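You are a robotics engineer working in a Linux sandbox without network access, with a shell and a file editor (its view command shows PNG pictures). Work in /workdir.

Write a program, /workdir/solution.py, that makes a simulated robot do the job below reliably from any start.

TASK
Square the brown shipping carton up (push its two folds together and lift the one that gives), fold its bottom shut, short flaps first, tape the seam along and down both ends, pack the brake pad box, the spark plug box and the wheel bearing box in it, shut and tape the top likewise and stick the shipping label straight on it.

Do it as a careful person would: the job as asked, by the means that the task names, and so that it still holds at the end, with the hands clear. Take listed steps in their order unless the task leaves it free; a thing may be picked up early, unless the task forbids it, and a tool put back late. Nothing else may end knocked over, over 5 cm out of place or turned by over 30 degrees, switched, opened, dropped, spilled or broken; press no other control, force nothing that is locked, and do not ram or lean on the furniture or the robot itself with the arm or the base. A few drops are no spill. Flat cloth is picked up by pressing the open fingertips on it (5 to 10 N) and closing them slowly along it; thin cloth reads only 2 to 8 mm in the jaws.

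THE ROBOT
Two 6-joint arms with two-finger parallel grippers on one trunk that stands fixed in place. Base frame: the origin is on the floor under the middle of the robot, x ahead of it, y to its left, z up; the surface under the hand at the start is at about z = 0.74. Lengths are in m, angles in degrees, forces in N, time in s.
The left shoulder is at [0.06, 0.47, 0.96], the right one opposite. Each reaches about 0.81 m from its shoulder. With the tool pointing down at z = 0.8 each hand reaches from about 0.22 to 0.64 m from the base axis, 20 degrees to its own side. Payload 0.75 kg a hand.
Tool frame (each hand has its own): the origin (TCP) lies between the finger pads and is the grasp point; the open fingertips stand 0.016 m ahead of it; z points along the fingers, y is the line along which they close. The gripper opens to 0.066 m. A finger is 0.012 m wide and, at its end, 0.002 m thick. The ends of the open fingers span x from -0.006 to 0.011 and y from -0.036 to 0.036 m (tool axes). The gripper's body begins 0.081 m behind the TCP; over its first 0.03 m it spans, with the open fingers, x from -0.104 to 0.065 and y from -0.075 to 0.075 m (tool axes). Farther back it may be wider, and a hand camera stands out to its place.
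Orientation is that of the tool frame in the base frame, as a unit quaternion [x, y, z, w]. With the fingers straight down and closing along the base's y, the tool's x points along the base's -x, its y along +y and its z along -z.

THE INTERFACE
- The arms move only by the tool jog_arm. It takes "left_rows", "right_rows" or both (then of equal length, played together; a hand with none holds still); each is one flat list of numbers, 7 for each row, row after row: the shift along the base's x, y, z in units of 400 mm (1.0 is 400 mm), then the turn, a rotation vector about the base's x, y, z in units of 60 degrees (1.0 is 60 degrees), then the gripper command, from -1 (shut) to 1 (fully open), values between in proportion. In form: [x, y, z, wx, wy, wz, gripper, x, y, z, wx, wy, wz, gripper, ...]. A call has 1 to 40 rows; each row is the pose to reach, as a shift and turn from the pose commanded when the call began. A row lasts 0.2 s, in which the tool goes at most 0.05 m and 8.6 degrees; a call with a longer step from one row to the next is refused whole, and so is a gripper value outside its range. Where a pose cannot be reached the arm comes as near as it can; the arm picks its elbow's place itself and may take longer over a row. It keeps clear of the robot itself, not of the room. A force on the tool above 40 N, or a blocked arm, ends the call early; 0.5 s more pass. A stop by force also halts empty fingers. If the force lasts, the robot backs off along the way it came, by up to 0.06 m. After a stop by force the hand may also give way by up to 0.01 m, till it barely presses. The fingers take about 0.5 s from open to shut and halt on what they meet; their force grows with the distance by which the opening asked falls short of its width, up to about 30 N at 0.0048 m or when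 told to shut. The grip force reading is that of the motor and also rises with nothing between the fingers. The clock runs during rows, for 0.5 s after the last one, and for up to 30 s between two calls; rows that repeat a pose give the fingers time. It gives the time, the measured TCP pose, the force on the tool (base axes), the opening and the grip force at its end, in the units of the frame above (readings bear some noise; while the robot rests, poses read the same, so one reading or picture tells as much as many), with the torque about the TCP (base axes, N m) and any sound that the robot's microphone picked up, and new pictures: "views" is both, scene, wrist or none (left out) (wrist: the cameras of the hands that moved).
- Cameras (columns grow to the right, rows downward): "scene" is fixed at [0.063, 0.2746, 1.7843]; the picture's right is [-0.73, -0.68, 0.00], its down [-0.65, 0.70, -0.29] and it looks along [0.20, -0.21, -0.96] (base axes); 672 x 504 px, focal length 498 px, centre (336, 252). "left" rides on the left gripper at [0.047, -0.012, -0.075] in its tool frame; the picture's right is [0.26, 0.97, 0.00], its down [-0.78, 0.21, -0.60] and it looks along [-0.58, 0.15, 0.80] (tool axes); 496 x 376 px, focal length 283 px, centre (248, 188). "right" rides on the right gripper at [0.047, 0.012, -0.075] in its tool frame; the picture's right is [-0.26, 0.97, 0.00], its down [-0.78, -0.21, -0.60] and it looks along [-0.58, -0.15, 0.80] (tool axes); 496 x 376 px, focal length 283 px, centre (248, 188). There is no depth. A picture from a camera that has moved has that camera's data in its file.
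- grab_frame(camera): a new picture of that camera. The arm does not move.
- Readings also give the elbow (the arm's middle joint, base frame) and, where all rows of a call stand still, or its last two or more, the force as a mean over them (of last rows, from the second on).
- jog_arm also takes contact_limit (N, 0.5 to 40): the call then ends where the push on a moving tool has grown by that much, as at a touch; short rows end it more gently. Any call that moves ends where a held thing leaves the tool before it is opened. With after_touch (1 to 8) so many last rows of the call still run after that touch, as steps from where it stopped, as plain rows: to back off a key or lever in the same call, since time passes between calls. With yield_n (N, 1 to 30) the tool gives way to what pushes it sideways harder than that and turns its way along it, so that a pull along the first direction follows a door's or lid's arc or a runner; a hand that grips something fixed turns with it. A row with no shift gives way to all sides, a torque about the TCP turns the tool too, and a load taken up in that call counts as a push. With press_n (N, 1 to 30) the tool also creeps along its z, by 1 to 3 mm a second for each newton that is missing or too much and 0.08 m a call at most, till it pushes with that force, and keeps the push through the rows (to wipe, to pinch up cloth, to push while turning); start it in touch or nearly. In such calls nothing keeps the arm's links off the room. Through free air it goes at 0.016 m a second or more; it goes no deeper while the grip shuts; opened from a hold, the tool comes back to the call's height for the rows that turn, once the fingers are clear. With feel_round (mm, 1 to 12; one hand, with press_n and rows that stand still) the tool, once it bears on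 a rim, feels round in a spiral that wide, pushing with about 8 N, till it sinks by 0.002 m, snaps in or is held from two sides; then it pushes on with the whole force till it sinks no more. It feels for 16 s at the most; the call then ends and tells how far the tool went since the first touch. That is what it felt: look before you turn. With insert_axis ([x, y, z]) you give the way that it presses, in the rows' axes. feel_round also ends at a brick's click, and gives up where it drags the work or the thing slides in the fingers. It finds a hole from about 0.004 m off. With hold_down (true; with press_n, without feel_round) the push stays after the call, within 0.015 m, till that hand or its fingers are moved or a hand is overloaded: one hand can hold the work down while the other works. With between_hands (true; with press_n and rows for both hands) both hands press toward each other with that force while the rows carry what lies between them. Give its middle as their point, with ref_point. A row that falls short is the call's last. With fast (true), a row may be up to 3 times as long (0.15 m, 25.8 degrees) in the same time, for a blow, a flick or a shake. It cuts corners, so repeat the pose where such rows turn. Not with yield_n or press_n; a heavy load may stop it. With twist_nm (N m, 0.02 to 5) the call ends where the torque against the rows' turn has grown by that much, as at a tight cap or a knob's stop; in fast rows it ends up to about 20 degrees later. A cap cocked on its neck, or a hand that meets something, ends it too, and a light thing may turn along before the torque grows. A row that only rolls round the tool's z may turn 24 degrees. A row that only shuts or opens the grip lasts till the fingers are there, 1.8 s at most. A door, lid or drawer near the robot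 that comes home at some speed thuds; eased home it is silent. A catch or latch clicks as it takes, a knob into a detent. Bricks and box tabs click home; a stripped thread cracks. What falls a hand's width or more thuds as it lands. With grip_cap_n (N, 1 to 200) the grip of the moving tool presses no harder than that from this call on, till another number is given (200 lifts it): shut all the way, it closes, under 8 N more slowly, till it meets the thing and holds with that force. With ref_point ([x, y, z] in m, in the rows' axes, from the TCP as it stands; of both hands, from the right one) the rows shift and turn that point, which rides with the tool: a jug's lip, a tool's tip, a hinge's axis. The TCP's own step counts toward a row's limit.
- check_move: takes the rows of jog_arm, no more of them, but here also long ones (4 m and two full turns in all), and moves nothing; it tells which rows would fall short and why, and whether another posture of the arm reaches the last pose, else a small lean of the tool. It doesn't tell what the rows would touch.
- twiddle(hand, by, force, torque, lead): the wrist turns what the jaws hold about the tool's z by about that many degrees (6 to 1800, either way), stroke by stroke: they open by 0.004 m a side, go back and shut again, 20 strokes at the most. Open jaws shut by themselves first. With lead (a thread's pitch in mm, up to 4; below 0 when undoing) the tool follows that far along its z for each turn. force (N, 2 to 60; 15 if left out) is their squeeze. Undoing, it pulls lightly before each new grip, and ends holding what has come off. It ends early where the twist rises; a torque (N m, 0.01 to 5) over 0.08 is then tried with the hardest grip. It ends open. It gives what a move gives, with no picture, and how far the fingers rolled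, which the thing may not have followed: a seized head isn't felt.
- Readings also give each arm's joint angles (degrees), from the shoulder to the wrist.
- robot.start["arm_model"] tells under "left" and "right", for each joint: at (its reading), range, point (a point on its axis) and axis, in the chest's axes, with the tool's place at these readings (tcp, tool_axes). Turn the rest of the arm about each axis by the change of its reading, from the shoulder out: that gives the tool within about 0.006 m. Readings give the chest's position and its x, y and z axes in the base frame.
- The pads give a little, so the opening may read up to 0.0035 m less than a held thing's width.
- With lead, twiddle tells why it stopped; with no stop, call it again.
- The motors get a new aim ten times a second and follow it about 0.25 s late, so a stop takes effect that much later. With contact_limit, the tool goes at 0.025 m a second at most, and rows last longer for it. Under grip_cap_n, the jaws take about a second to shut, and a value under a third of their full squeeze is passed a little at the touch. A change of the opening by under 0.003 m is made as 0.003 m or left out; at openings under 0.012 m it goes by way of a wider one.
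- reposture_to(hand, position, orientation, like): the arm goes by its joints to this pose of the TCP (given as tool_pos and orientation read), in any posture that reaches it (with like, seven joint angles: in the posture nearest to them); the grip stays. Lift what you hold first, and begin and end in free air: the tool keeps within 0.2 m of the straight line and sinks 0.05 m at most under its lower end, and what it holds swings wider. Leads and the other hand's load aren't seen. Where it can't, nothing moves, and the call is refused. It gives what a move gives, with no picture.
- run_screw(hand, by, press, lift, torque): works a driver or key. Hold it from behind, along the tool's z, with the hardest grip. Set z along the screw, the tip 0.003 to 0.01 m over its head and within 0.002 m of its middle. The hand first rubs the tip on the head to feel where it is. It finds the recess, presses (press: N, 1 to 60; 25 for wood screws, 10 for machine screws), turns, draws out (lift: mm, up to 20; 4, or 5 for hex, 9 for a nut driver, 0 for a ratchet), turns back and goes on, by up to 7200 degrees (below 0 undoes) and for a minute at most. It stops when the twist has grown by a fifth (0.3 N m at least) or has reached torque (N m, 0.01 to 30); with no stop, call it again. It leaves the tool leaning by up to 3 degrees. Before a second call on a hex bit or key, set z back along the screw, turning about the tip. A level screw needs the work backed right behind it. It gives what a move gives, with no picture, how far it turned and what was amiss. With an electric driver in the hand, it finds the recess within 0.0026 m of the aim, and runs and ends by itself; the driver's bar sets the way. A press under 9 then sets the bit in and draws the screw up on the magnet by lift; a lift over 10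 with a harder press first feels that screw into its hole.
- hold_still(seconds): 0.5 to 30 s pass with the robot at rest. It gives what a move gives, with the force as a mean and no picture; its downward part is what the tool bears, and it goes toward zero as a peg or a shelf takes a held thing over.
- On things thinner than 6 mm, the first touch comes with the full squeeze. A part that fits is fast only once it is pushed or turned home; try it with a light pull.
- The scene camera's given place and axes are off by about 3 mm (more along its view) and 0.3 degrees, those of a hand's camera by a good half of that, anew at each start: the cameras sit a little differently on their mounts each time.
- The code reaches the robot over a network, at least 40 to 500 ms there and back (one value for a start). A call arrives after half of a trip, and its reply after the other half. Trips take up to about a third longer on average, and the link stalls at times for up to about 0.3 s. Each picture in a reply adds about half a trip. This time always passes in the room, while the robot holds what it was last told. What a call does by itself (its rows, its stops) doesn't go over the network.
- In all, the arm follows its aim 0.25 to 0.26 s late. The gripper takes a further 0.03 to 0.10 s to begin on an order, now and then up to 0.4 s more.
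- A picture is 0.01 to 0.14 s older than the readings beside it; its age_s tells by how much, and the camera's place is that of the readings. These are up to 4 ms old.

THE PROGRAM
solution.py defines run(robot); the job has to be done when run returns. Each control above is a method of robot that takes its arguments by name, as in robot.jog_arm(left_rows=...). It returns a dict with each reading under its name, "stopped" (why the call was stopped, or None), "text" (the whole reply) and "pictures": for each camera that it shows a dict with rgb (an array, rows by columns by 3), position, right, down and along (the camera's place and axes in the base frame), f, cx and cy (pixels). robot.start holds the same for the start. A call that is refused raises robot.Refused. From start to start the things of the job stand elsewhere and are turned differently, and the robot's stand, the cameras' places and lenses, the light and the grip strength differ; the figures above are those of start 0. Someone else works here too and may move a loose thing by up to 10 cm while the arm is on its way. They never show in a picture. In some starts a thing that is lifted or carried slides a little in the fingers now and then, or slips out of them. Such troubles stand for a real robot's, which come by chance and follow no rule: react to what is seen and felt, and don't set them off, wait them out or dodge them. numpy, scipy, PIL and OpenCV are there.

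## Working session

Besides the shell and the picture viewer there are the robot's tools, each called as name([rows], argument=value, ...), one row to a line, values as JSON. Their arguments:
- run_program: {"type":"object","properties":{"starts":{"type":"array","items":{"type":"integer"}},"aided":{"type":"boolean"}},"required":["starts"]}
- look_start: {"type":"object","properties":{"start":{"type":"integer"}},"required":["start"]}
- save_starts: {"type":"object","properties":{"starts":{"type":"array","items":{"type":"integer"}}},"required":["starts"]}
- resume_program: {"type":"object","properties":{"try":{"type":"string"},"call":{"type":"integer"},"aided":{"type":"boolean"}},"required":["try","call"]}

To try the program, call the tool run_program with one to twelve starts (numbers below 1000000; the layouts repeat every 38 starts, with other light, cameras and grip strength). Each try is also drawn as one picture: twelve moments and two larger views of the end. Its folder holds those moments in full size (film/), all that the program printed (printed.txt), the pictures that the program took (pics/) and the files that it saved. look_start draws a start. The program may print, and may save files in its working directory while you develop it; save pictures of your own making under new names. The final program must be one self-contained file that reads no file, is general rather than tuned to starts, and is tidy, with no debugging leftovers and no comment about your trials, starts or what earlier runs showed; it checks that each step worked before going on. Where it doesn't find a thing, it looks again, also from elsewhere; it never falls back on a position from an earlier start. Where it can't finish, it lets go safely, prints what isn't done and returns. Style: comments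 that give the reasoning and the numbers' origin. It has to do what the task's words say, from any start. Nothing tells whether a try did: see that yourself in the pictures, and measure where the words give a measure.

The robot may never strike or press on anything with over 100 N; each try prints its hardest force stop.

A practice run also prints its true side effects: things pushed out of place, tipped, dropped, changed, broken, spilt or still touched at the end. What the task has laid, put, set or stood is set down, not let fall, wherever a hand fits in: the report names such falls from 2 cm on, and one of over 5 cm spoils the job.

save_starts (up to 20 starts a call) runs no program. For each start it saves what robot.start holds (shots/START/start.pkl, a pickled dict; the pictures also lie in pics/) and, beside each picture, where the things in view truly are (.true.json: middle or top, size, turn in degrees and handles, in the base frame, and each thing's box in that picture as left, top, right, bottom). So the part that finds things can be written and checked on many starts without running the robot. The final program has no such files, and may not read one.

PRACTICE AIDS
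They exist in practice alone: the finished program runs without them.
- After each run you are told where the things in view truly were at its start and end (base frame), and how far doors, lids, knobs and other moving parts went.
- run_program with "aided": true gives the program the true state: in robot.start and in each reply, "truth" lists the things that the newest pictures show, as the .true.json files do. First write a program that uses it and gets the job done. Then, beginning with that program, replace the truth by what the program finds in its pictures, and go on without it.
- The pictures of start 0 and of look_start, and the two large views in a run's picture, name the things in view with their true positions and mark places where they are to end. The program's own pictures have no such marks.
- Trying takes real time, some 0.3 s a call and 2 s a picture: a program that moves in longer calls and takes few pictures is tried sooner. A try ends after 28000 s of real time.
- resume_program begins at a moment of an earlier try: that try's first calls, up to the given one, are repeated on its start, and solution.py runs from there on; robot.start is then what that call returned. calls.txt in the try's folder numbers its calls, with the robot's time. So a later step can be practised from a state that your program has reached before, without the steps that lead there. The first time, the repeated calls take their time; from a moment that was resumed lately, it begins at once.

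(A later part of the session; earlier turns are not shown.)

```bash
cd /workdir && sed -n 480,944p src/p4_job.py
```

```text
        The wrist is all but straight here, so the hand goes up and down by the shoulder and elbow alone."""
        rig, hand, gun = self.rig, self.right, self.locate('gun')
        grip = gun(*GUN_GRIP[:2], GUN_MIDDLE + GUN_GRIP[2])
        axes = tilt(gun.yaw, np.interp(grip[0], [0.3, 0.375], [17, 38]), 180)
        rig.travel({hand: (grip, axes)}, 0.2, 0.055)
        shift, turn = self.look_closely(hand, ['red'], gun_bodies(*gun.centre[:2], gun.yaw), grip)
        grip, axes = grip + shift, rot(Z, turn) @ axes
        rig.place({hand: hand.over(grip, axes, 0.04)}, speed=0.1)
        rig.lower(hand, (grip, axes))
        rig.grip(hand, 0)
        if abs(hand.width - 0.022) > 0.004:
            raise Trouble('the hand missed the handle')
        self.gun_home = self.gun_home or Spot(np.maximum(grip[:2], [0.362, -1]), gun.yaw + turn)      # nearer, the hand meets the platform
        hand.holding = 'gun'
        rig.move({hand: (*hand.over(grip, axes, 0.06), None, 3 * Z)}, speed=0.05, touching=True)
        hand.push = np.zeros(3)
        self.seat, hand.contact = GUN_SEAT, GUN_SEAT.T @ (GUN_ROLLER - GUN_GRIP)
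        hand.load, hand.load_at = GUN_WEIGHT, GUN_SEAT.T @ (0.03 * X - GUN_GRIP)
        rig.hoist(hand, 0.26)

    def return_gun(self):
        rig, hand, grip, axes = self.rig, self.right, self.gun_home(0, 0, GUN_MIDDLE + GUN_GRIP[2]), rot(Z, self.gun_home.yaw) @ GUN_SEAT
        rig.travel({hand: (grip, axes)}, 0.32, 0.06)
        rig.place({hand: hand.over(grip, axes, 0.03)}, speed=0.1)
        hand.unload()
        rig.move({hand: (grip - 0.003 * Z, axes)}, speed=0.02, touching=True)
        rig.grip(hand, OPEN)
        rig.hoist(hand, 0.2)

    def tape_seam(self):
        """A strip that has gone wrong is taped over when this is tried again."""
        strip = Strip(self, self.find_carton(RESTING, SHUT))
        self.take_gun()
        try:
            strip.lay()
        finally:
            strip.withdraw()
        self.recover()
        self.check('returned', 'scene', 'gun')  # DEBUG
        carton, top = self.find_carton(SHUT), self.hinge + BOARD
        self.show_tape(self.view)  # DEBUG
        if not taped(self.view, carton, -0.11, 0.11, top):
            raise Trouble('the tape does not cover the seam')

    # -------------------------------------------------------------- packing

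    def grasp_for(self, name, box, carton):
        """The most room that can be left round the hand, and the grip's spot and shift along the box for that."""
        length, width, _ = BOXES[name]
        arm, obstacles, choices = self.nearer_arm(box), self.obstacles(name) + [PLATFORM, carton], []
        for turn in range(0, 360, 90 if length == width else 180):
            for shift in (0, -0.012, 0.012):
                spot = box.moved(0, 0, turn).moved(shift)
                poses = [(spot(0, 0, TABLE + height), tilt(spot.yaw, 0), min(width + 0.016, OPEN)) for height in (0.024, 0.05, 0.08, 0.14)]
                room = clearance(np.vstack([hand_points(*pose) for pose in poses]), obstacles)
                twist = abs(wrap(spot.yaw - azimuth(box.centre - arm.shoulder)))
                choices.append((min(room, 0.012) - 0.2 * abs(shift) - twist * 1e-5 - (twist > 160), room, spot, shift))
        return max(choices, key=lambda c: c[0])[1:]

    def slide_box(self, name, carton, room_at):
        """Draw a box to where it has or leaves more room, with the fingertips on its top."""
        rig, box, (length, width, height) = self.rig, self.things[name], BOXES[name]
        arm, obstacles = self.nearer_arm(box), self.obstacles(name) + [PLATFORM, carton]

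        def on_top(spot, above=0.0, newtons=0):
            return (*at(spot(0, 0, TABLE + height + above), tilt(spot.yaw, 0)), 0.0, -newtons * Z)

        def room(spot):
            return min(clearance(hand_points(*on_top(spot)), obstacles), 0.015) - 1e-5 * abs(wrap(spot.yaw - azimuth(box.centre - arm.shoulder)))

        def merit(shift):
            path = np.vstack([cuboid(Spot(box.centre + f * shift, box.yaw), length, width, TABLE, TABLE) for f in (0.3, 0.6, 1)])
            return (min(room_at(Spot(box.centre + shift, box.yaw)), 0.02) + 2 * min(clearance(path, obstacles), 0.005)
                    + min(path[:, 0].min() - self.edge, 0) - 0.05 * np.linalg.norm(shift))

        press = max((box.moved(along, 0, turn) for along in (0, -0.2 * length, 0.2 * length) for turn in range(0, 360, 45)), key=room)
        shift = max((distance * heading(a) for distance in (0.025, 0.05) for a in range(0, 360, 30)), key=merit)
        goal = Spot(press.centre + shift, press.yaw)
        print('slide box', box, press, np.round(shift, 3), room(press), merit(shift))  # DEBUG
        rig.travel({arm: on_top(press, 0.2)})
        rig.place({arm: on_top(press, 0.02)})
        rig.move({arm: [on_top(press), on_top(press, 0, 4), on_top(goal, 0, 4), on_top(goal), on_top(goal, 0.02)]}, speed=0.03, touching=True)
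        self.rise(1.0, arm)

    def pack(self, name, side, floor):
        """The hand's rail (0.15 m) only just fits across the carton (0.17 m). Leaning the hand
        sideways puts the box down beside the middle, so that there is room for two rows."""
        rig, (length, width, height) = self.rig, BOXES[name]
        for slides_left in (2, 1, 0):
            carton = self.find_carton(OPEN_FLAPS)
            if self.is_packed(name):
                return
            box = self.locate(name, self.view)
            arm, walls = self.nearer_arm(box), Block(carton, 2 * HALF_LONG + 0.01, 2 * HALF_WIDE + 0.01, UPRIGHT + FLAP)
            room, spot, along = self.grasp_for(name, box, walls)
            print('grasp', arm.name, round(room, 3), spot, along)  # DEBUG
            if room > 0.004 or not slides_left:
                break
            self.slide_box(name, walls, lambda place: self.grasp_for(name, place, walls)[0])
        grip, axes, opening = spot(0, 0, TABLE + 0.024), tilt(spot.yaw, 0), min(width + 0.016, OPEN)
        self.park(*(a for a in self.arms if a is not arm))
        rig.travel({arm: [(grip + 0.22 * Z, axes, OPEN), (grip, axes)]})
        rig.place({arm: (grip + 0.075 * Z, axes)})
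        shift, turn = self.look_closely(arm, [BOX_COLOURS[name], 'white'], [cuboid(box, length, width, TABLE, TABLE + height)], grip)
        grip, axes = grip + shift, rot(Z, turn) @ axes
        rig.place({arm: (grip + 0.035 * Z, axes, opening)}, speed=0.08)
        rig.lower(arm, (grip, axes))
        rig.grip(arm, 0, 12)
        print(name, arm.width)  # DEBUG
        if abs(arm.width - width) > 0.005:
            raise Trouble('the hand missed the box')
        arm.holding, self.taken_from[name] = name, (grip, axes)
        rig.move({arm: (grip + 0.22 * Z, axes)})
        axes = rot(carton.u, side * 20) @ tilt(carton.yaw, 0)
        low = floor + 0.024 * cos(20) + width / 2 * sin(20)

        def inside(level, aside=0.0):
            """The rail's low end passes the one flap's edge at 0.88 m, its high end the other's at 0.83 m."""
            across = np.interp(level, [0.8, 0.812, 0.84, 0.865], [0.032, 0.02, 0.02, 0.038])
            return carton(along - 0.003, side * (across + aside), level), axes

        rig.travel({arm: [inside(0.985), inside(low)]})
        self.confirm(carton)
        rig.place({arm: inside(0.97)})
        aside = 0.0
        for level in np.arange(0.895, 0.805, -0.012):
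            for tries_left in (2, 1, 0):
                rig.move({arm: inside(level, aside)}, speed=0.05, touching=True)
                if arm.lag()[2] > -0.014:
                    break
                print('BLOCKED', level, arm.lag())  # DEBUG
                if not tries_left:
                    raise Trouble('the hand does not get into the carton')
                aside += 0.012 if level > 0.84 else -0.012
                rig.move({arm: [(arm.pos + 0.015 * Z, None), (inside(level, aside)[0] + 0.035 * Z, None)]}, speed=0.05)
        rig.move({arm: inside(low - 0.005, aside)}, speed=0.05, touching=True)
        self.check('down', arm.name, name)  # DEBUG
        arm.holding = None
        rig.grip(arm, OPEN)
        rig.move({arm: [inside(level, aside) for level in (0.825, 0.84, 0.865, 0.985)]}, speed=0.08)
        self.check('packed', arm.name, 'box')  # DEBUG
        self.find_carton(OPEN_FLAPS)
        if not self.is_packed(name):
            raise Trouble('the box does not lie in the carton')

    def is_packed(self, name):
        """Whether the box's colour shows inside the carton, where the walls may hide it from the scene camera."""
        def shows(view):
            plan = view.plan(view.mask(BOX_COLOURS[name]), self.carton, np.arange(-0.1, 0.1, 0.002), np.arange(-0.075, 0.075, 0.002), FLOOR + 0.03)
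            print('inside', name, round(np.sum(plan > 0.6) * 0.002 ** 2 / np.prod(BOXES[name][:2]), 2))  # DEBUG
            return np.sum(plan > 0.6) * 0.002 ** 2 > 0.2 * np.prod(BOXES[name][:2])

        shows(self.view)  # DEBUG
        if name not in self.taken_from:
            return False
        if not shows(self.view):
            self.rig.travel({self.left: (self.carton(-0.02, 0, 1.02), tilt(self.carton.yaw, -20), OPEN)})
            if not shows(View(self.rig.look('left'))):
                return False
        del self.things[name]
        return True

    # -------------------------------------------------------------- the label

    def stick_label(self):
        """Pinch the end that stands out over the feeder, lay the other end on a long flap, and hold
        it there with the right hand while the left one comes off the glue. Then wipe it down."""
        rig, left, right, top, shelf = self.rig, self.left, self.right, UPRIGHT + BOARD, TABLE + FEEDER[2]
        carton, label = self.find_carton(SHUT), self.locate('label', self.view)

        def hold(spot, along, height, opening=None):
            """The hand comes from a little aside, where the wrist is clear of its ends and of the platform."""
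            return (*at(spot(along, 0, height), tilt(spot.yaw, 65, 90) @ rot(Y, 15)), opening)

        rig.travel({left: [hold(label, -0.1, shelf + 0.2, OPEN), hold(label, -0.046, shelf)]})
        rig.place({left: hold(label, -0.1, shelf + 0.025)}, speed=0.1)
        shift, turn = self.look_closely(left, ['white'], [cuboid(label, *LABEL, shelf, shelf)], label(0, 0, shelf), 0.003)
        # From this low, the bright label looks a little larger than it is, and so 7 mm nearer.
        label, shelf = Spot(label.centre + shift, label.yaw + turn).moved(0.007), shelf + shift[2]
        rig.place({left: hold(label, -0.085, shelf, 0.03)}, speed=0.08)
        rig.place({left: hold(label, -0.046, shelf)}, speed=0.04)
        rig.grip(left, 0)
        left.holding = 'label'
        rig.move({left: [hold(label, -0.04, shelf + 0.03), hold(label, -0.02, shelf + 0.08), hold(label, -0.02, shelf + 0.15)]},
                 speed=0.05, touching=True)
        self.check('lifted', 'scene', 'label')  # DEBUG
        goal = carton.moved(0, 0.042)
        rig.travel({left: hold(goal, -0.017, top + 0.12)})
        rig.place({left: hold(goal, -0.017, top + 0.095)})
        self.check('hover', 'scene', 'ship')  # DEBUG
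        # The label hangs at 45 degrees; its far end stays put while the hand sinks round it.
        rig.move({left: [hold(goal, -0.017, top + 0.07), hold(goal, -0.03, top + 0.052), hold(goal, -0.032, top + 0.049)]},
                 speed=0.03, touching=True)

        def dab(across, height, newtons=0):
            return (*at(goal(0.04, across, top + height), tilt(carton.yaw + 120, 20 - 220 * across)), 0.0, -newtons * Z)

        def wipe(along, opening, height=0.0, newtons=0):
            return (*at(goal(along, 0, top + height), tilt(carton.yaw, 35), TIP + 0.004 * X), opening, -newtons * Z)

        rig.travel({right: dab(0, 0.09)})
        rig.move({right: [dab(0, 0.012), dab(0, 0, 4)]}, speed=0.04, touching=True)
        self.check('dab', 'scene', 'ship')  # DEBUG
        left.holding = None
        rig.grip(left, 0.014)
        rig.move({left: [hold(goal, -0.075, top + 0.048), hold(goal, -0.10, top + 0.09)]}, speed=0.03, touching=True)
        rig.move({right: [dab(0, 0), dab(0, 0.025), dab(-0.1, 0.025), dab(-0.1, 0.008), dab(-0.1, 0, 10)]}, speed=0.05, touching=True)
        rig.travel({left: wipe(0.03, 0.016, 0.07)})
        for opening in (0.016, 0.05):
            rig.move({left: [wipe(0.03, opening, 0.03)]})
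            rig.move({left: [wipe(0.045, opening, 0.01), wipe(0.045, opening, 0, 3), wipe(-0.055, opening, 0, 3), wipe(-0.055, opening),
                             wipe(-0.055, opening, 0.03)]}, speed=0.04, touching=True)
            self.check('wiped', 'scene', 'ship')  # DEBUG
        rig.move({right: [dab(-0.1, 0), dab(-0.1, 0.03)]}, speed=0.05)
        self.rise(top + 0.12)
        carton = self.find_carton(SHUT)
        self.check('end', 'scene', 'ship')  # DEBUG
        stuck, share = find_stuck_label(self.view, goal, top)
        print('label', np.round(1000 * (stuck.centre - carton.centre) @ carton.axes), round(stuck.yaw - carton.yaw, 1), round(share, 2))  # DEBUG
        if share < 0.5:
            raise Trouble('the label does not lie on the carton')
        if abs(stuck.yaw - carton.yaw) > 6:
            print(f'The label is {abs(stuck.yaw - carton.yaw):.0f} degrees askew.')

    def steps(self):
        return [('square the carton up', self.square),
                ('stand it up', self.stand_up),
                ('turn it', self.bring_to_work),
                ("fold the bottom's short flaps", self.fold_short_flaps),
                ("fold the bottom's long flaps", self.fold_long_flaps),
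                ('tape the bottom', self.tape_seam),
                ('turn the carton over', self.turn_over),
                ('set it straight', self.bring_to_work),
                ('pack the brake pad box', lambda: self.pack('brake pad box', -1, FLOOR)),
                ('pack the spark plug box', lambda: self.pack('spark plug box', 1, FLOOR)),
                ('pack the wheel bearing box', lambda: self.pack('wheel bearing box', 1, FLOOR + BOXES['spark plug box'][2])),
                ("fold the top's short flaps", self.fold_short_flaps),
                ("fold the top's long flaps", self.fold_long_flaps),
                ('tape the top', self.tape_seam),
                ('stick the label on', self.stick_label)]


class Strip:
    """One strip of tape: up the far wall, along the seam and down the near wall, while the left hand
    holds the flaps down. The tape takes hold from about 5 N on a wall and 9 N on the springy top, with
    the roller square to the card and within some 15 mm of the seam. It is heard to rip off the roll
    every 26 mm, and to snap when it is cut. The gun is a long lever on the arm's errors, so the left
    hand's camera has to tell where the roller is."""

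    END = HALF_LONG + BOARD + ROLLER_RADIUS     # where the roller's axis is when it runs on a wall
    STEEP = 63                                  # with less rake, the blade is near the wall; with more, the hand meets the platform

    def __init__(self, job, carton):
        self.job, self.rig, self.left, self.right, self.carton = job, job.rig, job.left, job.right, carton
        self.top = job.hinge + BOARD
        self.upright = np.c_[-Z, carton.u, -carton.v]       # the gun's axes with its handle straight up
        self.off = np.zeros(3)      # what to add to the roller's place to get the arm's aim
        self.lean = 0               # of the handle, to the right

    def pressing(self, along, across, height, axes, opening, newtons):
        return (*at(self.carton(along, across, self.top + height), axes, TIP + 0.004 * X), opening, -newtons * Z)

    def astride(self, height, newtons=0):
        return self.pressing(-0.03 - height / 2, 0, height, tilt(self.carton.yaw, 38), OPEN, newtons)

    def beside(self, height, newtons=0):
        return self.pressing(-0.03, 0.06, height, tilt(self.carton.yaw - 50, 45), 0.0, newtons)

    def behind(self, height, newtons=0):
        return self.pressing(-0.06, 0, height, rot(self.carton.u, -6) @ tilt(self.carton.yaw - 180, 24), OPEN, newtons)

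    def roller(self, along, height, rake, forward=0, down=0):
        """Rake: how far the handle leans ahead of the roller, from upright."""
        axes = self.upright @ rot(Z, rake) @ rot(Y, self.lean) @ self.job.seat
        pose = at(self.carton(along, 0, self.top + height) + self.off, axes, self.right.contact)
        return self.right.within_reach(*pose, None, forward * self.carton.u - down * Z, about=self.right.contact)

    def roll(self, *steps, speed=0.03, wait=0):
        self.rig.heard.clear()
        self.rig.move({self.right: [self.roller(*step) for step in steps]}, speed=speed, turn=15, touching=True, wait=wait)
        self.job.check_gun(steps[-1], self.top)  # DEBUG
        return list(self.rig.heard)

    def hover(self, *step, speed=0.05):
        self.rig.place({self.right: self.roller(*step)}, within=0.002, speed=speed)

    def feel(self, direction):
        """Take the surface to be where the roller has come to rest."""
        self.off -= direction * (self.right.lag() @ direction)

    def seen(self, place, swing):
        """The roller is at this place, and the gun has swung to the left by this angle about its grip."""
        pivot = self.job.seat.T @ rot(Y, swing) @ self.job.seat
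        self.job.seat, self.right.contact = self.job.seat @ pivot.T, pivot @ self.right.contact
        self.off = self.right.point() - place

    def view(self, ahead):
        card = corners(np.arange(-3, 4) * 0.006 - (0.02 if ahead > 0 else 0.06), [-0.034, -0.03, 0.03, 0.034], [self.top])
        view = View(self.rig.look('left'), self.carton.placed(card))
        DATA.append(dict(picture=self.rig.last['pictures']['left'], carton=(*self.carton.centre[:2], self.carton.yaw), top=self.top, ahead=ahead))  # DEBUG
        if not any(view.settle_on(self.carton, self.top, ahead, taped) for taped in ((False, True) if ahead > 0 else (True,))):
            raise Trouble('the seam is not where it should be')
        return view

    def sight_ahead(self):
        """Tells how far the roller was beside the seam."""
        self.hover(0.125, 0.04, 0, speed=0.15)
        self.job.check_gun('sight', self.top)  # DEBUG
        grip, gun = self.right.pos - self.off, self.right.axes @ self.job.seat.T
        swing, shift, share = find_swing(self.view(1), grip, gun)
        if share < 0.4:
            return np.inf
        place = grip + shift + gun @ rot(Y, swing) @ (GUN_ROLLER - GUN_GRIP)
        self.seen(place, swing)
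        return abs((place - self.carton.centre) @ self.carton.v)

    def sight_back(self, aside):
        """On the way here the handle keeps to the seam and the roller swings off it. Afterwards
        the roller runs that far aside to the left."""
        self.hover(-0.16, 0.014, self.STEEP)
        true = self.job.check_gun('back', self.top)  # DEBUG
        thought = self.right.point() - self.off
        place, match = find_roller(self.view(-1), self.carton, thought)
        print('roller', np.round(1000 * (place - self.carton(0, 0, self.top)) @ self.carton.axes), round(match, 2))  # DEBUG
        DATA[-1].update(true=true, thought=thought)  # DEBUG
        if match < 0.6:
            raise Trouble('the roller is not to be seen')
        place = place - aside * self.carton.v
        self.seen(place, math.degrees((place - thought) @ self.carton.v / (GUN_ROLLER - GUN_GRIP)[0]))

    def lay(self):
        rig, left, right, end = self.rig, self.left, self.right, self.END
        rig.travel({right: [self.roller(0.125, 0.12, 0), self.roller(end, 0, 0), self.roller(0, 0, 9), self.roller(-end, -0.05, self.STEEP)]})
        if abs(right.width - 0.022) > 0.002:
            raise Trouble('the gun has slid in the hand')
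        rig.travel({left: self.astride(0.12)})
        self.job.confirm(self.carton)
        rig.place({left: self.astride(0.055)}, speed=0.1)
        rig.move({left: [self.astride(0.035, 1), self.astride(0, 12), self.astride(0, 18)]}, speed=0.03, touching=True)
        self.sight_ahead()
        if not any(self.sight_ahead() < 0.008 for _ in range(3)):
            raise Trouble('the gun does not sit in the hand as it should')
        self.far_wall()
        self.seam()
        rig.move({left: [self.beside(0), self.beside(0.05)]}, speed=0.06)
        rig.travel({left: [self.behind(0.05), self.behind(0)]})
        rig.move({left: [self.behind(0.006), self.behind(0, 16)]}, speed=0.04, touching=True)
        self.near_wall()

    def withdraw(self):
        """From wherever the hands are. The carton is held till the gun is off it."""
        rig, left, right, carton = self.rig, self.left, self.right, self.carton
        along, _, height = (right.point() - self.off - carton(0, 0, self.top)) @ carton.axes
        back = 0.03 * np.sign(along) * (abs(along) > 0.11 and height < 0.01) * carton.u
        lift = max(0.05 - height, 0) * Z
        rig.move({right: [(right.pos, None, None, np.zeros(3)), (right.pos + back, None), (right.pos + back + lift, None)]}, speed=0.05, touching=True)
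        rig.move({left: [(left.pos, None, None, np.zeros(3)), (left.pos + 0.08 * Z, None)]}, speed=0.06)
        self.job.park(left)
        rig.move({right: self.roller(max(along, -self.END), 0.1, 20)})

    def far_wall(self):
        """The gun must not move back, or it tears the tape off; coming from below takes up the joints' slack."""
        end = self.END
        self.rig.move({self.right: [self.roller(end + 0.035, 0.03, 0), self.roller(end + 0.035, -0.064, 0)]}, speed=0.1)
        self.hover(end + 0.02, -0.048, 0)
        self.roll((end + 0.018, -0.047, 0))
        self.off[2] += max(self.right.lag()[2], 0)
        for newtons, height in ((3, -0.047), (5, -0.045), (6.5, -0.043), (8, -0.04), (9, -0.036)):
            if 'rip' in self.roll((end, height, 0, -newtons), speed=0.02, wait=2):
                break
        else:
            raise Trouble('the tape does not take hold')
        if 'snap' in self.roll((end, 0.0, 0, -np.clip(newtons + 1, 6, 8)), (end, 0.012, 0, -3), (end - 0.005, 0.03, 3)):
            raise Trouble('the tape has torn off the far end')

    def seam(self):
        """At a rake of 9 degrees, the roller lies under the grip; at others, this load twists the handle in the jaws."""
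        rig, left, right, carton = self.rig, self.left, self.right, self.carton

        def go(along):      # under this load the roller creeps to the right by 4.5 mm in 100
            self.off += 0.045 * (0.1 - along - self.run) * carton.v
            self.run = 0.1 - along
            if 'snap' in self.roll((along, 0.008, 9, -2, 9)) or right.lag()[2] > 0.015:
                raise Trouble('the roller has left the seam')
            self.feel(Z)

        # The gun can swing to the right in the jaws, but not to the left, where it rests on the hand.
        # So it leans the safe way by a little.
        self.lean, self.run = 4, 0
        self.roll((0.102, 0.03, 9))
        self.roll((0.1, 0.008, 9, -1, 9))
        go(0.08)
        go(0.055)
        rig.move({left: [self.astride(0), self.astride(0.045)]}, speed=0.05)
        rig.move({left: [self.beside(0.045), self.beside(0.002)]}, speed=0.06)
        rig.move({left: self.beside(0, 16)}, touching=True)
        for along in (0.0, -0.05, -0.085):
            go(along)
        on_top = right.point()[2]
        for along in np.arange(-0.095, -0.15, -0.007):     # till it runs off the top, with its axis at -0.13
            self.roll((along, 0.007, 9, -1, 9))
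            if right.point()[2] < on_top - 0.006:
                break
        self.feel(carton.u)
        self.off += (along + 0.13) * carton.u - (0.045 * self.run + 0.003) * carton.v
        self.roll((-0.135, 0.014, 9))
        self.lean = 0
        self.roll((-0.152, 0.014, 30), (-0.16, 0.014, self.STEEP))

    def near_wall(self):
        """The wall's push twists the handle and prises the jaws apart by some 1.5 mm. For each of
        these, the roller sinks by 9 mm and swings as far to the right."""
        right, end, loose = self.right, self.END, self.right.width

        def twist():
            return right.width - loose

        for _ in range(3):
            for _ in range(2):
                self.sight_back(np.clip(0.005 - 9 * twist(), 0, 0.005))
            heard, height, newtons, sunk, laid = [], -0.006, 3, twist(), 0.0
            self.hover(-0.155, height, self.STEEP)
            while 'snap' not in heard and height - 9 * (twist() - sunk) > (-0.046 if laid > 0.028 else -0.058 if heard else -0.04):
                heard += self.roll((-end, height, self.STEEP, newtons))
                self.feel(self.carton.u)
                if self.rig.heard:
                    laid = 9 * (twist() - sunk) - height
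                if newtons >= 5 or twist() > 0.0016:
                    height -= 0.008
                if twist() > 0.0022:
                    newtons = max(newtons - 1, 4)
                elif newtons < (5 if heard else 7):
                    newtons += 1
            if heard:
                break
            self.roll((-end, height, self.STEEP), (-end - 0.025, height, self.STEEP), (-end - 0.025, 0.014, self.STEEP))
        # Brought upright, the gun sets its blade on the tape, 25 mm behind the roller.
        for rake in (self.STEEP, 54, 46, 38, 30):
            if 'snap' in heard:
                break
            heard += self.roll((-end, height, rake, 5 if rake > 40 else 7.5))
        self.roll((-end, height, rake), (-end - 0.03, height, 35))
        print('laid', laid)  # DEBUG
        if laid < 0.028:        # at the last rip; the tape goes on for up to 26 mm more
            raise Trouble('the tape does not reach down the near end')


def run(robot):
    """Each step begins by looking at how things stand, so it can simply be tried again."""
    job = Job(robot)
    steps = job.steps()
    for done, (what, step) in enumerate(steps):
        print('=====', what, job.rig.time)  # DEBUG
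        for _ in range(4):
            try:
                step()
                break
            except (Trouble, robot.Refused) as trouble:
                print(f'Trying to {what}: {trouble}.')
                job.check('trouble', 'scene', 'box', 'gun', 'ship')  # DEBUG
                job.recover()
        else:
            print('Not done: ' + '; '.join(what for what, _ in steps[done:]) + '.')
            return
    print('All done.')
```

```bash
cd /workdir && cat src/p1_arms.py
```

```text
import functools
import math
import re

import cv2
import numpy as np
from scipy import ndimage, optimize
from scipy.spatial.transform import Rotation

X, Y, Z = np.eye(3)
TABLE = 0.74
OPEN = 0.066


class Trouble(Exception):
    """A step did not go as it should."""


class Halted(Trouble):
    """The robot ended a move early."""


# ------------------------------------------------------------------ geometry

def unit(v):
    return np.asarray(v, float) / np.linalg.norm(v)


def rot(axis, degrees):
    return Rotation.from_rotvec(unit(axis) * math.radians(degrees)).as_matrix()


def sin(degrees):
    return math.sin(math.radians(degrees))


def cos(degrees):
    return math.cos(math.radians(degrees))


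def heading(degrees):
    return np.array([cos(degrees), sin(degrees), 0.0])


def azimuth(v):
    return math.degrees(math.atan2(v[1], v[0]))


def wrap(degrees, period=360.0):
    return (degrees + period / 2) % period - period / 2


def turn_between(a, b):
    """Rotation vector, in degrees, that takes orientation a to b."""
    return np.degrees(Rotation.from_matrix(b @ a.T).as_rotvec())


def turned(axes, by):
    return Rotation.from_rotvec(np.radians(by)).as_matrix() @ axes


DOWN = np.diag([-1.0, 1.0, -1.0])
TIP = np.array([0.0, 0.0, 0.0155])      # the ends of the shut fingers, in the tool frame


def tilt(toward, lean, roll=0.0):
    """Fingers leaning off straight down so that they point toward an azimuth.
    Roll 0: jaws side by side, camera underneath; +-90: one jaw over the other."""
    return rot(Z, toward) @ rot(Y, -lean) @ DOWN @ rot(Z, roll)


def at(point, axes, offset=TIP):
    """The tool pose that puts a point of the tool at a place."""
    return np.asarray(point, float) - axes @ offset, axes


def jaw(axes, toward, back=0.0, opening=OPEN):
    """The tool-frame place of the end of that open finger which lies toward a direction;
    with back, of a point that far up its outer face, which slopes by 24 degrees."""
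    return np.array([0, (opening / 2 + 0.445 * back) * np.sign(axes[:, 1] @ toward), TIP[2] - back])


# ------------------------------------------------------------------ the arms

# Link lengths and joint ranges as robot.start["arm_model"] gives them.
UPPER, FORE, HAND, ELBOW_OFFSET = 0.3059, 0.300, 0.1998, 11.31
REACH = UPPER + FORE - 0.013        # of the wrist, short of a straight elbow
JOINT_RANGE = np.array([[-175, 175], [-104, 70], [2, 178], [-175, 175], [-105, 126], [-175, 175]])
# How far each joint stays behind its command by friction (degrees) and how far it gives
# (degrees per N m). These and the weights in Arm.sag are fitted to the joints' readings.
FRICTION = np.array([0.27, 0.50, 0.42, 0.11, 0.11, 0.28])
SOFTNESS = np.array([0.82, 0.30, 0.30, 0.75, 0.30, 2.0])
JOINT_ERRORS = np.array([1.0, 0.4, 0.4, 2.5, 2.0, 3.0])      # by about so many degrees the joints' readings are off


def joint_room(q):
    return np.minimum(q - JOINT_RANGE[:, 0], JOINT_RANGE[:, 1] - q).min()


class Arm:
    """One arm's readings, and a model of it that tells which command brings the tool to a pose
    with a given push. The joints are so soft (up to 6 mm for each newton) that a push is best
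    made by adding the joints' give to the command."""

    def __init__(self, name, reading):
        self.name = name
        self.side = 1 if name == 'left' else -1
        self.shoulder = np.array([0.06, 0.47 * self.side, 0.96])
        self.errors = np.zeros(6)       # what the joints truly stand at, less what they read
        self.read(reading)
        self.grip = self.width
        self.slack = np.zeros(6)
        self.push = np.zeros(3)         # the force that the tool is to exert,
        self.contact = TIP              # at this point of the tool
        self.load, self.load_at = 0.0, np.zeros(3)
        self.holding = None
        self.learn()

    def read(self, reading):
        self.told = np.array(reading[self.name + '_tool_pos'], float), Rotation.from_quat(reading[self.name + '_orientation']).as_matrix()
        self.force = np.array(reading[self.name + '_wrist_force'], float)
        self.width = reading[self.name + '_width']
        q = np.delete(reading[self.name + '_joint angles'], 2).astype(float)
        q[[0, 3, 5]] *= -self.side      # the left arm counts its rolling joints the other way
        self.joints = self.inverse(*self.told, q) + self.errors
        self.pos, self.axes = self.forward(self.joints)

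    def correct(self, errors):
        self.errors, self.joints = self.errors + errors, self.joints + errors
        self.aim = self.pos, self.axes = self.forward(self.joints)

    def carried(self, eye, axes, q, change):
        """Where the hand's camera gets to when the joints change from q."""
        (pos, hand), (new_pos, new_hand) = self.forward(q), self.forward(q + change)
        return new_pos + new_hand @ hand.T @ (eye - pos), axes @ hand @ new_hand.T

    def point(self):
        return self.pos + self.axes @ self.contact

    def lag(self):
        """How far the contact point stays behind its aim."""
        return self.aim[0] + self.aim[1] @ self.contact - self.point()

    def forward(self, q):
        waist = rot(Z, q[0])
        fore = waist @ rot(Y, q[1] + q[2])
        axes = fore @ rot(Z, q[3]) @ rot(Y, q[4]) @ rot(Z, q[5])
        elbow = self.shoulder + UPPER * (waist @ rot(Y, q[1] + ELBOW_OFFSET))[:, 2]
        return elbow + FORE * fore[:, 2] + HAND * axes[:, 2], axes

    def inverse(self, pos, axes, near=None):
        w = pos - HAND * axes[:, 2] - self.shoulder
        d = min(np.linalg.norm(w), UPPER + FORE - 1e-6)
        waist = azimuth(w)
        pitch = math.degrees(math.atan2(math.hypot(w[0], w[1]), w[2]))
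        upper = pitch - math.degrees(math.acos((UPPER ** 2 + d * d - FORE ** 2) / (2 * UPPER * d)))
        fore = pitch + math.degrees(math.acos((FORE ** 2 + d * d - UPPER ** 2) / (2 * FORE * d)))
        m = (rot(Z, waist) @ rot(Y, fore)).T @ axes
        wrist = np.degrees([math.atan2(m[1, 2], m[0, 2]), math.acos(np.clip(m[2, 2], -1, 1)),
                            math.atan2(m[2, 1], -m[2, 0])])
        if near is not None:            # the wrist reaches each orientation in two ways
            both = [near[3:] + wrap(c - near[3:]) for c in (wrist, wrist * [1, -1, 1] + [180, 0, 180])]
            wrist = min(both, key=lambda c: np.abs(c - near[3:]).sum())
        return np.r_[waist, upper - ELBOW_OFFSET, fore - upper + ELBOW_OFFSET, wrist]

    def within_reach(self, pos, axes, *rest, about=np.zeros(3)):
        """The same pose, with the hand leaning about one of its points till the wrist can get there."""
        for _ in range(100):
            wrist = pos - HAND * axes[:, 2] - self.shoulder
            if np.linalg.norm(wrist) <= REACH:
                break
            pos, axes = at(pos + axes @ about, rot(np.cross(axes @ (about + HAND * Z), wrist), 0.5) @ axes, about)
        return (pos, axes, *rest)

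    def posture(self, poses):
        """The joint angles for the first of these poses from which the arm can follow them all,
        and the room in degrees that is left to the joints' ends on the way."""
        q = self.inverse(*poses[0][:2])
        choices = []
        for first in (q, np.r_[q[:3], wrap(q[3:] * [1, -1, 1] + [180, 0, 180])]):
            now, room = first, np.inf
            for pose in poses:
                now = self.inverse(*pose[:2], now)
                room = min(room, joint_room(now - self.errors))
            choices.append((first, room))
        return min(choices, key=lambda c: abs(c[0][3]) + 22 * max(0, 8 - c[1]))

    def sag(self, q):
        """Degrees to add to each joint to make up for the arm's weight."""
        upper, fore, roll, bend = q[1] + ELBOW_OFFSET, q[1] + q[2], q[3], q[4]
        elbow, wrist = UPPER * sin(upper), FORE * sin(fore)
        hand = HAND * (sin(fore) * cos(bend) + cos(fore) * cos(roll) * sin(bend))
        return np.array([0, -2.9 * elbow - 1.8 * wrist - 1.3 * hand, -1.8 * wrist - 1.0 * hand,
                         2.5 * HAND * sin(fore) * sin(roll) * sin(bend),
                         -1.6 * HAND * (cos(fore) * sin(bend) + sin(fore) * cos(roll) * cos(bend)), 0])

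    def levers(self, q, offset):
        """Metres that a point of the tool moves for a radian of each joint."""
        places = np.array([pos + axes @ offset for pos, axes in map(self.forward, q + 0.01 * np.eye(7, 6, -1))])
        return (places[1:] - places[0]) / math.radians(0.01)

    def give(self):
        """Metres that the contact point gives for each newton, as a matrix."""
        levers = self.levers(self.joints, self.contact)
        return levers.T @ np.diag(np.radians(SOFTNESS)) @ levers

    def lead(self, q, slack, push):
        """The command under which the joints come to rest at q."""
        q = q + self.sag(q) + slack
        if push.any():
            q = q + SOFTNESS * (self.levers(q, self.contact) @ push)
        if self.load:
            q = q + SOFTNESS * self.levers(q, self.load_at)[:, 2] * self.load
        return self.forward(q - self.errors)

    def follow(self, pos, axes, before):
        """The joint angles for the next pose of a path. With the wrist nearly straight, its two rolling
        joints would whirl against each other, and the robot gives up. One can stand in for the other
        there, so they are kept slow and off their ends at the cost of a slight turn of the hand."""
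        q = self.inverse(pos, axes, before)
        pace, limit = 8 + abs(q[4]), 172 - 30 / (1 + abs(q[4]))
        low, high = np.clip(JOINT_RANGE + [2, -2], -limit, limit).T + self.errors
        roll = np.clip(q[3], before[3] - pace, before[3] + pace)
        last = q[5] + (q[3] - roll) * cos(q[4])
        roll = np.clip(roll + (last - np.clip(last, low[5], high[5])) * cos(q[4]), low[3], high[3])
        eased = np.clip(np.r_[q[:3], roll, q[4] * cos(q[3] - roll), q[5] + (q[3] - roll) * cos(q[4])], low, high)
        if not np.allclose(eased, q): CLIPS.append((self.name, np.round(q), np.round(eased)))  # DEBUG
        return q if np.allclose(eased, q) else self.shift_to(pos, eased)

    def steps(self, path):
        """Commands for a dense path of (pos, axes, opening, push)."""
        before, slack, out = self.inverse(*self.aim, self.joints), self.slack, []
        for pos, axes, grip, push in path:
            q = self.follow(pos, axes, before)
            slack = np.clip(slack + 15 * (q - before), -FRICTION, FRICTION)
            before = q
            out.append((*self.lead(q, slack, push), grip, push, slack, self.forward(q)))
        return out

    def shift_to(self, pos, q):
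        """Bring the tool to a place by the shoulder and elbow alone, keeping off their ends and
        keeping the wrist from over the shoulder, where the arm would whirl round."""
        now = q.copy()
        for _ in range(6):
            pos = pos + max(0, 0.09 - UPPER * sin(now[1] + ELBOW_OFFSET) - FORE * sin(now[1] + now[2])) * heading(now[0])
            levers = self.levers(now, np.zeros(3))[:3]
            now[:3] += np.degrees(np.linalg.solve(levers @ levers.T + 0.002 * np.eye(3), levers @ (pos - self.forward(now)[0])))
            now = np.clip(now, np.minimum(q, JOINT_RANGE[:, 0] + 20), np.maximum(q, JOINT_RANGE[:, 1] - 20))
        return now

    def way_to(self, pos, q):
        """Poses that take the tool to a place in a straight line while the wrist's joints turn
        evenly to those of q. Unlike an even turn of the tool, this can pass a straight wrist. It has to do so
        briskly, with the other joints at rest, or the robot begins to whirl the wrist round the other way."""
        start = self.inverse(*self.aim, self.joints)
        count = math.ceil(max(np.abs(q - start).sum() / 9, np.linalg.norm(pos - self.aim[0]) / 0.04, 1))
        # A load is eased into motion and out of it.
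        shares = np.sin(np.linspace(0, np.pi / 2, 2 * count + 2)) ** 2 if self.load else np.linspace(0, 1, count + 1)
        way = np.r_[start, self.aim[0]] + np.outer(shares[1:], np.r_[q - start, pos - self.aim[0]])
        if start[4] * q[4] < 0 and abs(q[4] - start[4]) > 16:
            passed = np.argmax(way[:, 4] * q[4] > 0)
            way[:-1, 4] = np.sign(way[:-1, 4]) * np.maximum(np.abs(way[:-1, 4]), 12)
            way = np.insert(way, [passed] * 3, way[passed], axis=0)
            way[passed:passed + 3, 4] = np.sign(q[4]) * np.array([-12, -4, 4])
        return [self.forward(self.shift_to(step[6:], step[:6])) for step in way]

    def over(self, pos, axes, height):
        """That far above a pose, with the wrist's joints as they are there."""
        return self.forward(self.shift_to(pos + height * Z, self.inverse(pos, axes, self.joints)))

    def learn(self):
        """In free air, whatever is left between aim and reading is an error in the estimate of
        the robot's command, from which all rows count."""
        self.command = self.lead(self.joints, self.slack, self.push)
        self.aim = (self.pos, self.axes)

    def unload(self):
        self.holding, self.load, self.contact = None, 0.0, TIP

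    def rebase(self):
        """After a stop the robot takes the measured pose as its command."""
        self.command, self.aim = self.told, (self.pos, self.axes)
        self.push = np.zeros(3)
        self.slack = np.clip(-self.sag(self.joints), -FRICTION, FRICTION)


class Rig:
    """Moves both arms along waypoints (pos, axes, opening, push); None keeps a value."""

    def __init__(self, robot):
        self.robot = robot
        self.left, self.right = self.arms = Arm('left', robot.start), Arm('right', robot.start)
        self.heard = []
        self.scene_error = np.zeros(3)      # of that camera's given place
        self.time = robot.start['time_s']  # DEBUG

    def note(self, reading):
        for arm in self.arms:
            arm.read(reading)
        self.heard += re.findall(r'\w+', ' '.join(re.findall(r'heard: (.*)', reading['text'])))
        self.time = reading['time_s']  # DEBUG
        remark(reading)  # DEBUG

    def move(self, paths, speed=0.15, turn=35.0, touching=False, wait=0, **options):
        if not paths:
            return
        paths = {a: [w] if isinstance(w, tuple) else list(w) for a, w in paths.items()}
        dense = {a: [] for a in paths}
        now = {a: (*a.aim, a.grip, a.push) for a in paths}
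        for i in range(max(map(len, paths.values()))):
            goal = {a: tuple(old if new is None else np.asarray(new, float)
                             for old, new in zip(now[a], (*w[min(i, len(w) - 1)], None, None, None)))
                    for a, w in paths.items()}
            turns = {a: turn_between(now[a][1], goal[a][1]) for a in paths}
            seconds = max(max(np.linalg.norm(goal[a][0] - now[a][0]) / speed, np.linalg.norm(turns[a]) / turn,
                              np.linalg.norm(goal[a][3] - now[a][3]) / 15) for a in paths)
            count = max(1, math.ceil(seconds / 0.2 - 1e-6))
            for a in paths:
                for f in np.arange(1, count + 1) / count:
                    pos, grip, push = (now[a][k] + f * (goal[a][k] - now[a][k]) for k in (0, 2, 3))
                    dense[a].append(a.within_reach(pos, turned(now[a][1], f * turns[a]), grip, push))
            now = goal
        self.play({a: a.steps(dense[a] + dense[a][-1:] * wait) for a in paths}, options)
        if not touching:
            for a in paths:
                a.learn()

    def play(self, wanted, options, patience=4):
        clips()  # DEBUG
        steps, last = {a: [] for a in wanted}, {a: a.command for a in wanted}
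        for row in zip(*wanted.values()):       # a row may be 0.05 m and 8.6 degrees long
            row = dict(zip(wanted, row))
            turns = {a: turn_between(last[a][1], row[a][1]) for a in row}
            count = max(math.ceil(max(np.linalg.norm(row[a][0] - last[a][0]) / 0.049,
                                      np.linalg.norm(turns[a]) / 8.5, 0.1)) for a in row)
            for a in row:
                steps[a] += [(last[a][0] + f * (row[a][0] - last[a][0]), turned(last[a][1], f * turns[a]), *row[a][2:])
                             for f in np.arange(1, count + 1) / count]
            last = row
        total, first = len(next(iter(steps.values()))), 0
        while first < total:
            end = first + 1                     # a call takes 40 rows, and turns of under 180 degrees
            while end < min(total, first + 40) and all(
                    np.linalg.norm(turn_between(a.command[1], steps[a][end][1])) < 170 for a in steps):
                end += 1
            rows = {a.name + '_rows': [float(x) for pos, axes, grip, *_ in steps[a][first:end]
                                       for x in (*(pos - a.command[0]) / 0.4, *turn_between(a.command[1], axes) / 60,
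                                                 np.clip(2 * grip / OPEN - 1, -1, 1))] for a in steps}
            reading = self.robot.jog_arm(**rows, **options)
            self.note(reading)
            short = re.search(r'(left|right) hand out of reach.*?row (\d+)(?:.*short by ([\d.]+) m)?', reading['text'])
            if short:
                end = first + int(short.group(2))
            for a in steps:
                pos, axes, a.grip, a.push, a.slack, a.aim = steps[a][end - 1]
                a.command = (pos, axes)
            if reading['stopped']:
                for a in steps:
                    a.rebase()
                why = str(reading['stopped'])
                if 'left the tool' not in why:
                    raise Halted(why)
                for a in steps:
                    if a.holding and a.name + ' hand' in why:
                        a.unload()
                        raise Halted(why)
                row = first + int(re.search(r'row (\d+)', why).group(1)) - 1        # nothing was meant to be held
                return self.play({a: steps[a][min(row, total - 1):] for a in steps}, options, patience)
            if short:                           # that ended the call; the rows after it may well be reached
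                getattr(self, short.group(1)).learn()
                if patience <= 0:
                    raise Halted(short.group())
                return self.play({a: steps[a][end:] for a in steps}, options, patience - min(float(short.group(3) or 1) / 0.03, 1))
            first = end

    def travel(self, goals, above=0.0, then=None):
        """Go through free air to the first of each arm's poses, in a posture that suits them all, or to a height
        above it and then to another. The hand may roll right round on the way; it has done so at the first height."""
        goals = {a: [a.within_reach(*pose) for pose in ([g] if isinstance(g, tuple) else g)] for a, g in goals.items()}
        postures = {a: a.posture(g)[0] for a, g in goals.items()}

        def go(height):
            self.move({a: [(*pose, *g[0][2:3]) for pose in a.way_to(g[0][0] + height * Z, postures[a])] for a, g in goals.items()},
                      speed=0.25, turn=42)

        go(above)
        for a, q in postures.items():
            if abs(q[4]) > 15 and abs(a.joints[3] - q[3]) > 90:     # the wrist went round the other way
                print('REPOSTURE', a.name, np.round(a.joints), np.round(q))  # DEBUG
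                self.note(self.robot.reposture_to(
                    hand=a.name, position=a.command[0].tolist(), orientation=Rotation.from_matrix(a.command[1]).as_quat().tolist(),
                    like=np.insert(q * [-a.side, 1, 1, -a.side, 1, -a.side], 2, 0).tolist()))
                a.learn()
        if then is not None:
            go(then)

    def hoist(self, arm, height):
        """Raise a hand by the shoulder and elbow alone."""
        self.move({arm: arm.way_to(arm.aim[0] + height * Z, arm.joints)}, speed=0.2)

    def place(self, paths, within=0.0012, **options):
        """Move through free air, and correct until the readings are on the last waypoint."""
        self.move(paths, **options)
        goals = {a: (w if isinstance(w, tuple) else w[-1])[:2] for a, w in paths.items()}
        for limit in (0.03, 0.015, 0.012, 0.01):
            miss = {a: np.linalg.norm(g[0] - a.pos) for a, g in goals.items()}
            if max(miss.values()) > limit:
                raise Halted('a hand does not get to its place')
            if max(miss.values()) > within and limit > 0.01:
                self.move({a: g for a, g in goals.items() if miss[a] > within})

    def lower(self, arm, pose):
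        """Slowly, and stopping at a touch, for someone may have moved a thing under the hand."""
        self.move({arm: pose}, speed=0.025, contact_limit=22)
        self.place({arm: pose})

    def grip(self, arm, opening, newtons=200):
        self.move({arm: (None, None, opening)}, touching=True, wait=6 if newtons < 200 else 4, grip_cap_n=newtons)

    def wait(self, seconds):
        self.note(self.robot.hold_still(seconds=seconds))

    def look(self, camera='scene'):
        """A picture, with the camera's pose corrected."""
        picture = self.robot.grab_frame(camera=camera)['pictures'][camera]
        eye, axes = np.array(picture['position'], float), np.array([picture[k] for k in ('right', 'down', 'along')], float)
        if camera == 'scene':
            eye += self.scene_error
        else:
            arm = getattr(self, camera)
            eye, axes = arm.carried(eye, axes, arm.joints - arm.errors, arm.errors)
        return {**picture, 'position': eye, 'right': axes[0], 'down': axes[1], 'along': axes[2]}
```

```bash
cd /workdir && grep -n -B12 -A22 "held thing left" runs/106_start20/printed.txt | cut -c1-260 | head -70
```

```text
159--- -136 -6 63 3 | rol -127 -16 -4 | F -12 9 -5 | TRUE -137 3 -11 psi 61 hv -0 t92  w21.8  o 0 0 0
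160--- -136 -6 63 4 | rol -126 -16 -3 | F 0 -4 -7 | TRUE -136 5 -10 psi 61 hv -1 t92  w21.8  o 0 0 0
161--- -136 -6 63 5 | rol -121 -16 -1 | F -12 9 -4 | TRUE -135 6 -16 psi 58 hv 0 t91  w22.6  o 0 0 -1
162--- -136 -14 63 6 | rol -119 -15 -11 | F -14 10 -5 | TRUE -136 11 -27 psi 57 hv -2 t91  w22.6 r o 0 0 0
163--- -136 -22 63 6 | rol -119 -15 -19 | F -13 7 -5 | TRUE -137 10 -37 psi 56 hv -2 t91  w23.0  o 0 0 0
164--- -136 -30 63 6 | rol -118 -15 -25 | F -7 2 -3 | TRUE -135 8 -41 psi 56 hv -2 t91  w23.0  o 0 1 0
165--- -136 -38 63 6 | rol -118 -14 -29 | F -8 1 -2 | TRUE -135 11 -45 psi 56 hv -3 t92  w23.0 r o 1 1 0
166--- -136 -46 63 5 | rol -119 -15 -36 | F -6 0 -1 | TRUE -135 11 -52 psi 56 hv -3 t92  w23.0  o 1 1 0
167--- -136 -46 54 5 | rol -116 -16 -41 | F -10 9 -5 | TRUE -135 11 -56 psi 48 hv -2 t92  w23.0  o 0 0 -1
168--- -136 -46 46 5 | rol -115 -15 -41 | F -10 8 -4 | TRUE -137 10 -55 psi 40 hv -2 t92  w23.0 s o 0 0 -1
169--- -166 -46 35 | rol -150 -17 -33 | F 4 -8 -6 | TRUE -175 10 -44 psi 29 hv -5 t93  w22.6  o 1 0 0
170-laid 0.048799999999999996
171:REMARK 970.0 ['heard: thud', 'stopped in row 10 (right hand): the held thing left the tool; the commanded pose is now the measured one']
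172:Trying to let go: stopped in row 10 (right hand): the held thing left the tool; the commanded pose is now the measured one.
173--- returned   l lag [0 0 0] F [-1  0 -1] at [0.221 0.582 1.045] q [ 35 -31 118   0  93   0]  r lag [0 0 0] F [-2  1 -4] at [ 0.22  -0.578  1.042] q [-34 -32 120   0  92   2]
174-  t 982.6 ang None [0.32, -0.095, 0.876] yaw -26.0 tilt 90 {} [('red t', [0.463, -0.697, 0.767], -24.0, 175)]
175-SEE carton (0.3633,-0.0130,-25.8) 0.93  corner 87.6 true None {}
176-strip 1.0
177-===== turn the carton over 982.6
178-on end [  0.343  -0.02  -26.661  -0.12    0.039] 0.861878453038674
179-fits 0.0 0.9276139410187667
180-strip 1.0
181-REMARK 992.3 ["right hand out of reach, approached as far as the arm can: row 28 (row 28: the arm can't take that pose from this posture; short by 0.007 m and 2.0 degrees)"]
182-REMARK 994.4 ["left hand out of reach, approached as far as the arm can: row 6 (row 6: the arm can't take that pose from this posture; short by 0.0 m and 3.0 degrees)"]
183-REMARK 995.7 ["left hand out of reach, approached as far as the arm can: row 1 (row 1: the arm can't take that pose from this posture; short by 0.007 m and 6.0 degrees)"]
184-bared 0
185--- clamped   l lag [-1 -2  3] F [13  6 -4] at [0.417 0.063 0.885] q [-25  52  80  92 -88 -93]  r lag [ 5 -5 -3] F [ -9 -12   4] at [ 0.333 -0.095  0.891] q [ 45  29 140 -21 -77  49]
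186-  t 1010.2 ang 87.8 [0.316, -0.088, 0.877] yaw -28.0 tilt 90 {'back bot': 90, 'front bot': 90, 'left bot': 94, 'right bot': 93} 
187--- turned   l lag [-1 -2  1] F [ 4 10  1] at [0.341 0.104 0.9  ] q [-26  33 120  76 -79  19]  r lag [ 0 -1 -1] F [ -5 -11   3] at [ 0.313 -0.073  0.902] q [ 40  28 134 -43 -74 -33]
188-  t 1016.9 ang 87.8 [0.325, -0.076, 0.884] yaw 84.0 tilt 91 {'back bot': 90, 'front bot': 90} 
189--- quarter   l lag [1 0 2] F [ 4 -2 -4] at [0.344 0.131 0.877] q [-22  37 121  79 -83  23]  r lag [ 0  0 -1] F [ 1  1 -6] at [ 0.308 -0.103  0.88 ] q [ 36  31 138 -47 -80 -37]
190-  t 1021.2 ang 87.8 [0.325, -0.075, 0.864] yaw 81.0 tilt 92 {'back bot': 90, 'front bot': 90} 
191-on end [ 0.385  0.007 -9.122  0.019 -0.005] 0.9893617021276596
192-fits 0.9893617021276596 0.6105263157894737
193-strip 0.0
194-strip 1.0
```

```bash
cd /workdir && ls runs/106_start20 | head -30; grep -n "" runs/106_start20/calls.txt | awk -F'[ :]' '{print}' | grep -E " 9[5-8][0-9]\." | cut -c1-200 | tail -22; grep -n -A4 "held thing left" runs/106_start34/printed.txt | cut -c1-260; grep -n "SEE gun" runs/106_start20/printed.txt | head -12 | cut -c1-200; grep -l "held thing left" runs/10[0-6]_start*/printed.txt | while read f; do echo $f; grep "REMARK.*held thing left" $f | cut -c1-120; done
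```

```text
calls.txt
data.pkl
film
film.png
fit01.jpg
fit02.jpg
fit03.jpg
fit04.jpg
fit05.jpg
fit06.jpg
fit07.jpg
fit08.jpg
fit09.jpg
fit10.jpg
fit11.jpg
fit12.jpg
fit13.jpg
fit14.jpg
fit15.jpg
fit16.jpg
fit17.jpg
fit18.jpg
fit19.jpg
fit20.jpg
fit21.jpg
fit22.jpg
fit23.jpg
fit24.jpg
fit25.jpg
fit26.jpg
417:417 953.0 s jog_arm
418:418 961.9 s jog_arm
419:419 966.6 s jog_arm
420:420 970.0 s jog_arm
421:421 971.8 s jog_arm
422:422 973.4 s jog_arm
423:423 975.2 s jog_arm
424:424 982.6 s jog_arm
425:425 983.0 s grab_frame
426:426 983.6 s grab_frame
427:427 984.4 s grab_frame
263:REMARK 1194.2 ['heard: thud', 'stopped in row 13 (right hand): the held thing left the tool; the commanded pose is now the measured one']
264:Trying to let go: stopped in row 13 (right hand): the held thing left the tool; the commanded pose is now the measured one.
265--- returned   l lag [0 0 0] F [1 1 1] at [0.22  0.58  1.046] q [ 34 -31 119   0  93  -1]  r lag [0 0 0] F [-2  2 -4] at [ 0.22  -0.578  1.043] q [-34 -32 119   0  92   1]
266-  t 1209.6 ang None None yaw None tilt None {} 
267-SEE carton (0.3601,-0.0144,-20.4) 0.84  corner 92.1 true None {}
268-strip 1.0
2:SEE gun (0.4932,-0.4054,-138.8) 0.34 err 59 44 28 
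3:SEE gun (0.4171,-0.4331,16.8) 0.95 err -17 16 4 
11:SEE gun (0.4915,-0.3955,-138.6) 0.34 err 58 54 28 
12:SEE gun (0.4412,-0.4448,15.8) 0.96 err 7 4 3 
76:SEE gun (0.4907,-0.3948,-136.8) 0.33 err 57 54 30 
77:SEE gun (0.4415,-0.4448,15.8) 0.97 err 7 4 3 
126:SEE gun (0.5058,-0.3932,-140.1) 0.36 err 59 53 27 
127:SEE gun (0.4545,-0.4416,16.1) 0.97 err 8 4 3 
280:SEE gun (0.3979,-0.3752,133.2) 0.00 err -119 133 0 
281:SEE gun (0.5231,-0.5006,-60.5) 0.00 err 6 7 -13 
282:SEE gun (0.5265,-0.4985,-65.1) 0.00 err 8 6 -18 
283:SEE gun (0.5558,-0.4672,-45.4) 0.00  
runs/101_start1/printed.txt
REMARK 1483.9 ['stopped in row 4 (right hand): the held thing left the tool; the commanded pose is now the measured one'
runs/103_start1/printed.txt
REMARK 1375.5 ['stopped in row 7 (right hand): the held thing left the tool; the commanded pose is now the measured one'
runs/103_start10/printed.txt
REMARK 985.4 ['stopped in row 4 (right hand): the held thing left the tool; the commanded pose is now the measured one']
runs/103_start11/printed.txt
REMARK 572.5 ['heard: thud', 'stopped in row 4 (right hand): the held thing left the tool; the commanded pose is now the
runs/104_start1/printed.txt
REMARK 593.6 ['heard: thud', 'stopped in row 4 (right hand): the held thing left the tool; the commanded pose is now the
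runs/104_start7/printed.txt
REMARK 148.8 ['stopped in row 6 (right hand): the held thing left the tool; the commanded pose is now the measured one']
runs/105_start27/printed.txt
REMARK 949.6 ['stopped in row 5 (right hand): the held thing left the tool; the commanded pose is now the measured one']
runs/106_start20/printed.txt
REMARK 970.0 ['heard: thud', 'stopped in row 10 (right hand): the held thing left the tool; the commanded pose is now th
runs/106_start29/printed.txt
REMARK 816.6 ['stopped in row 5 (left hand): the held thing left the tool; the commanded pose is now the measured one']
runs/106_start34/printed.txt
REMARK 1194.2 ['heard: thud', 'stopped in row 13 (right hand): the held thing left the tool; the commanded pose is now t
```

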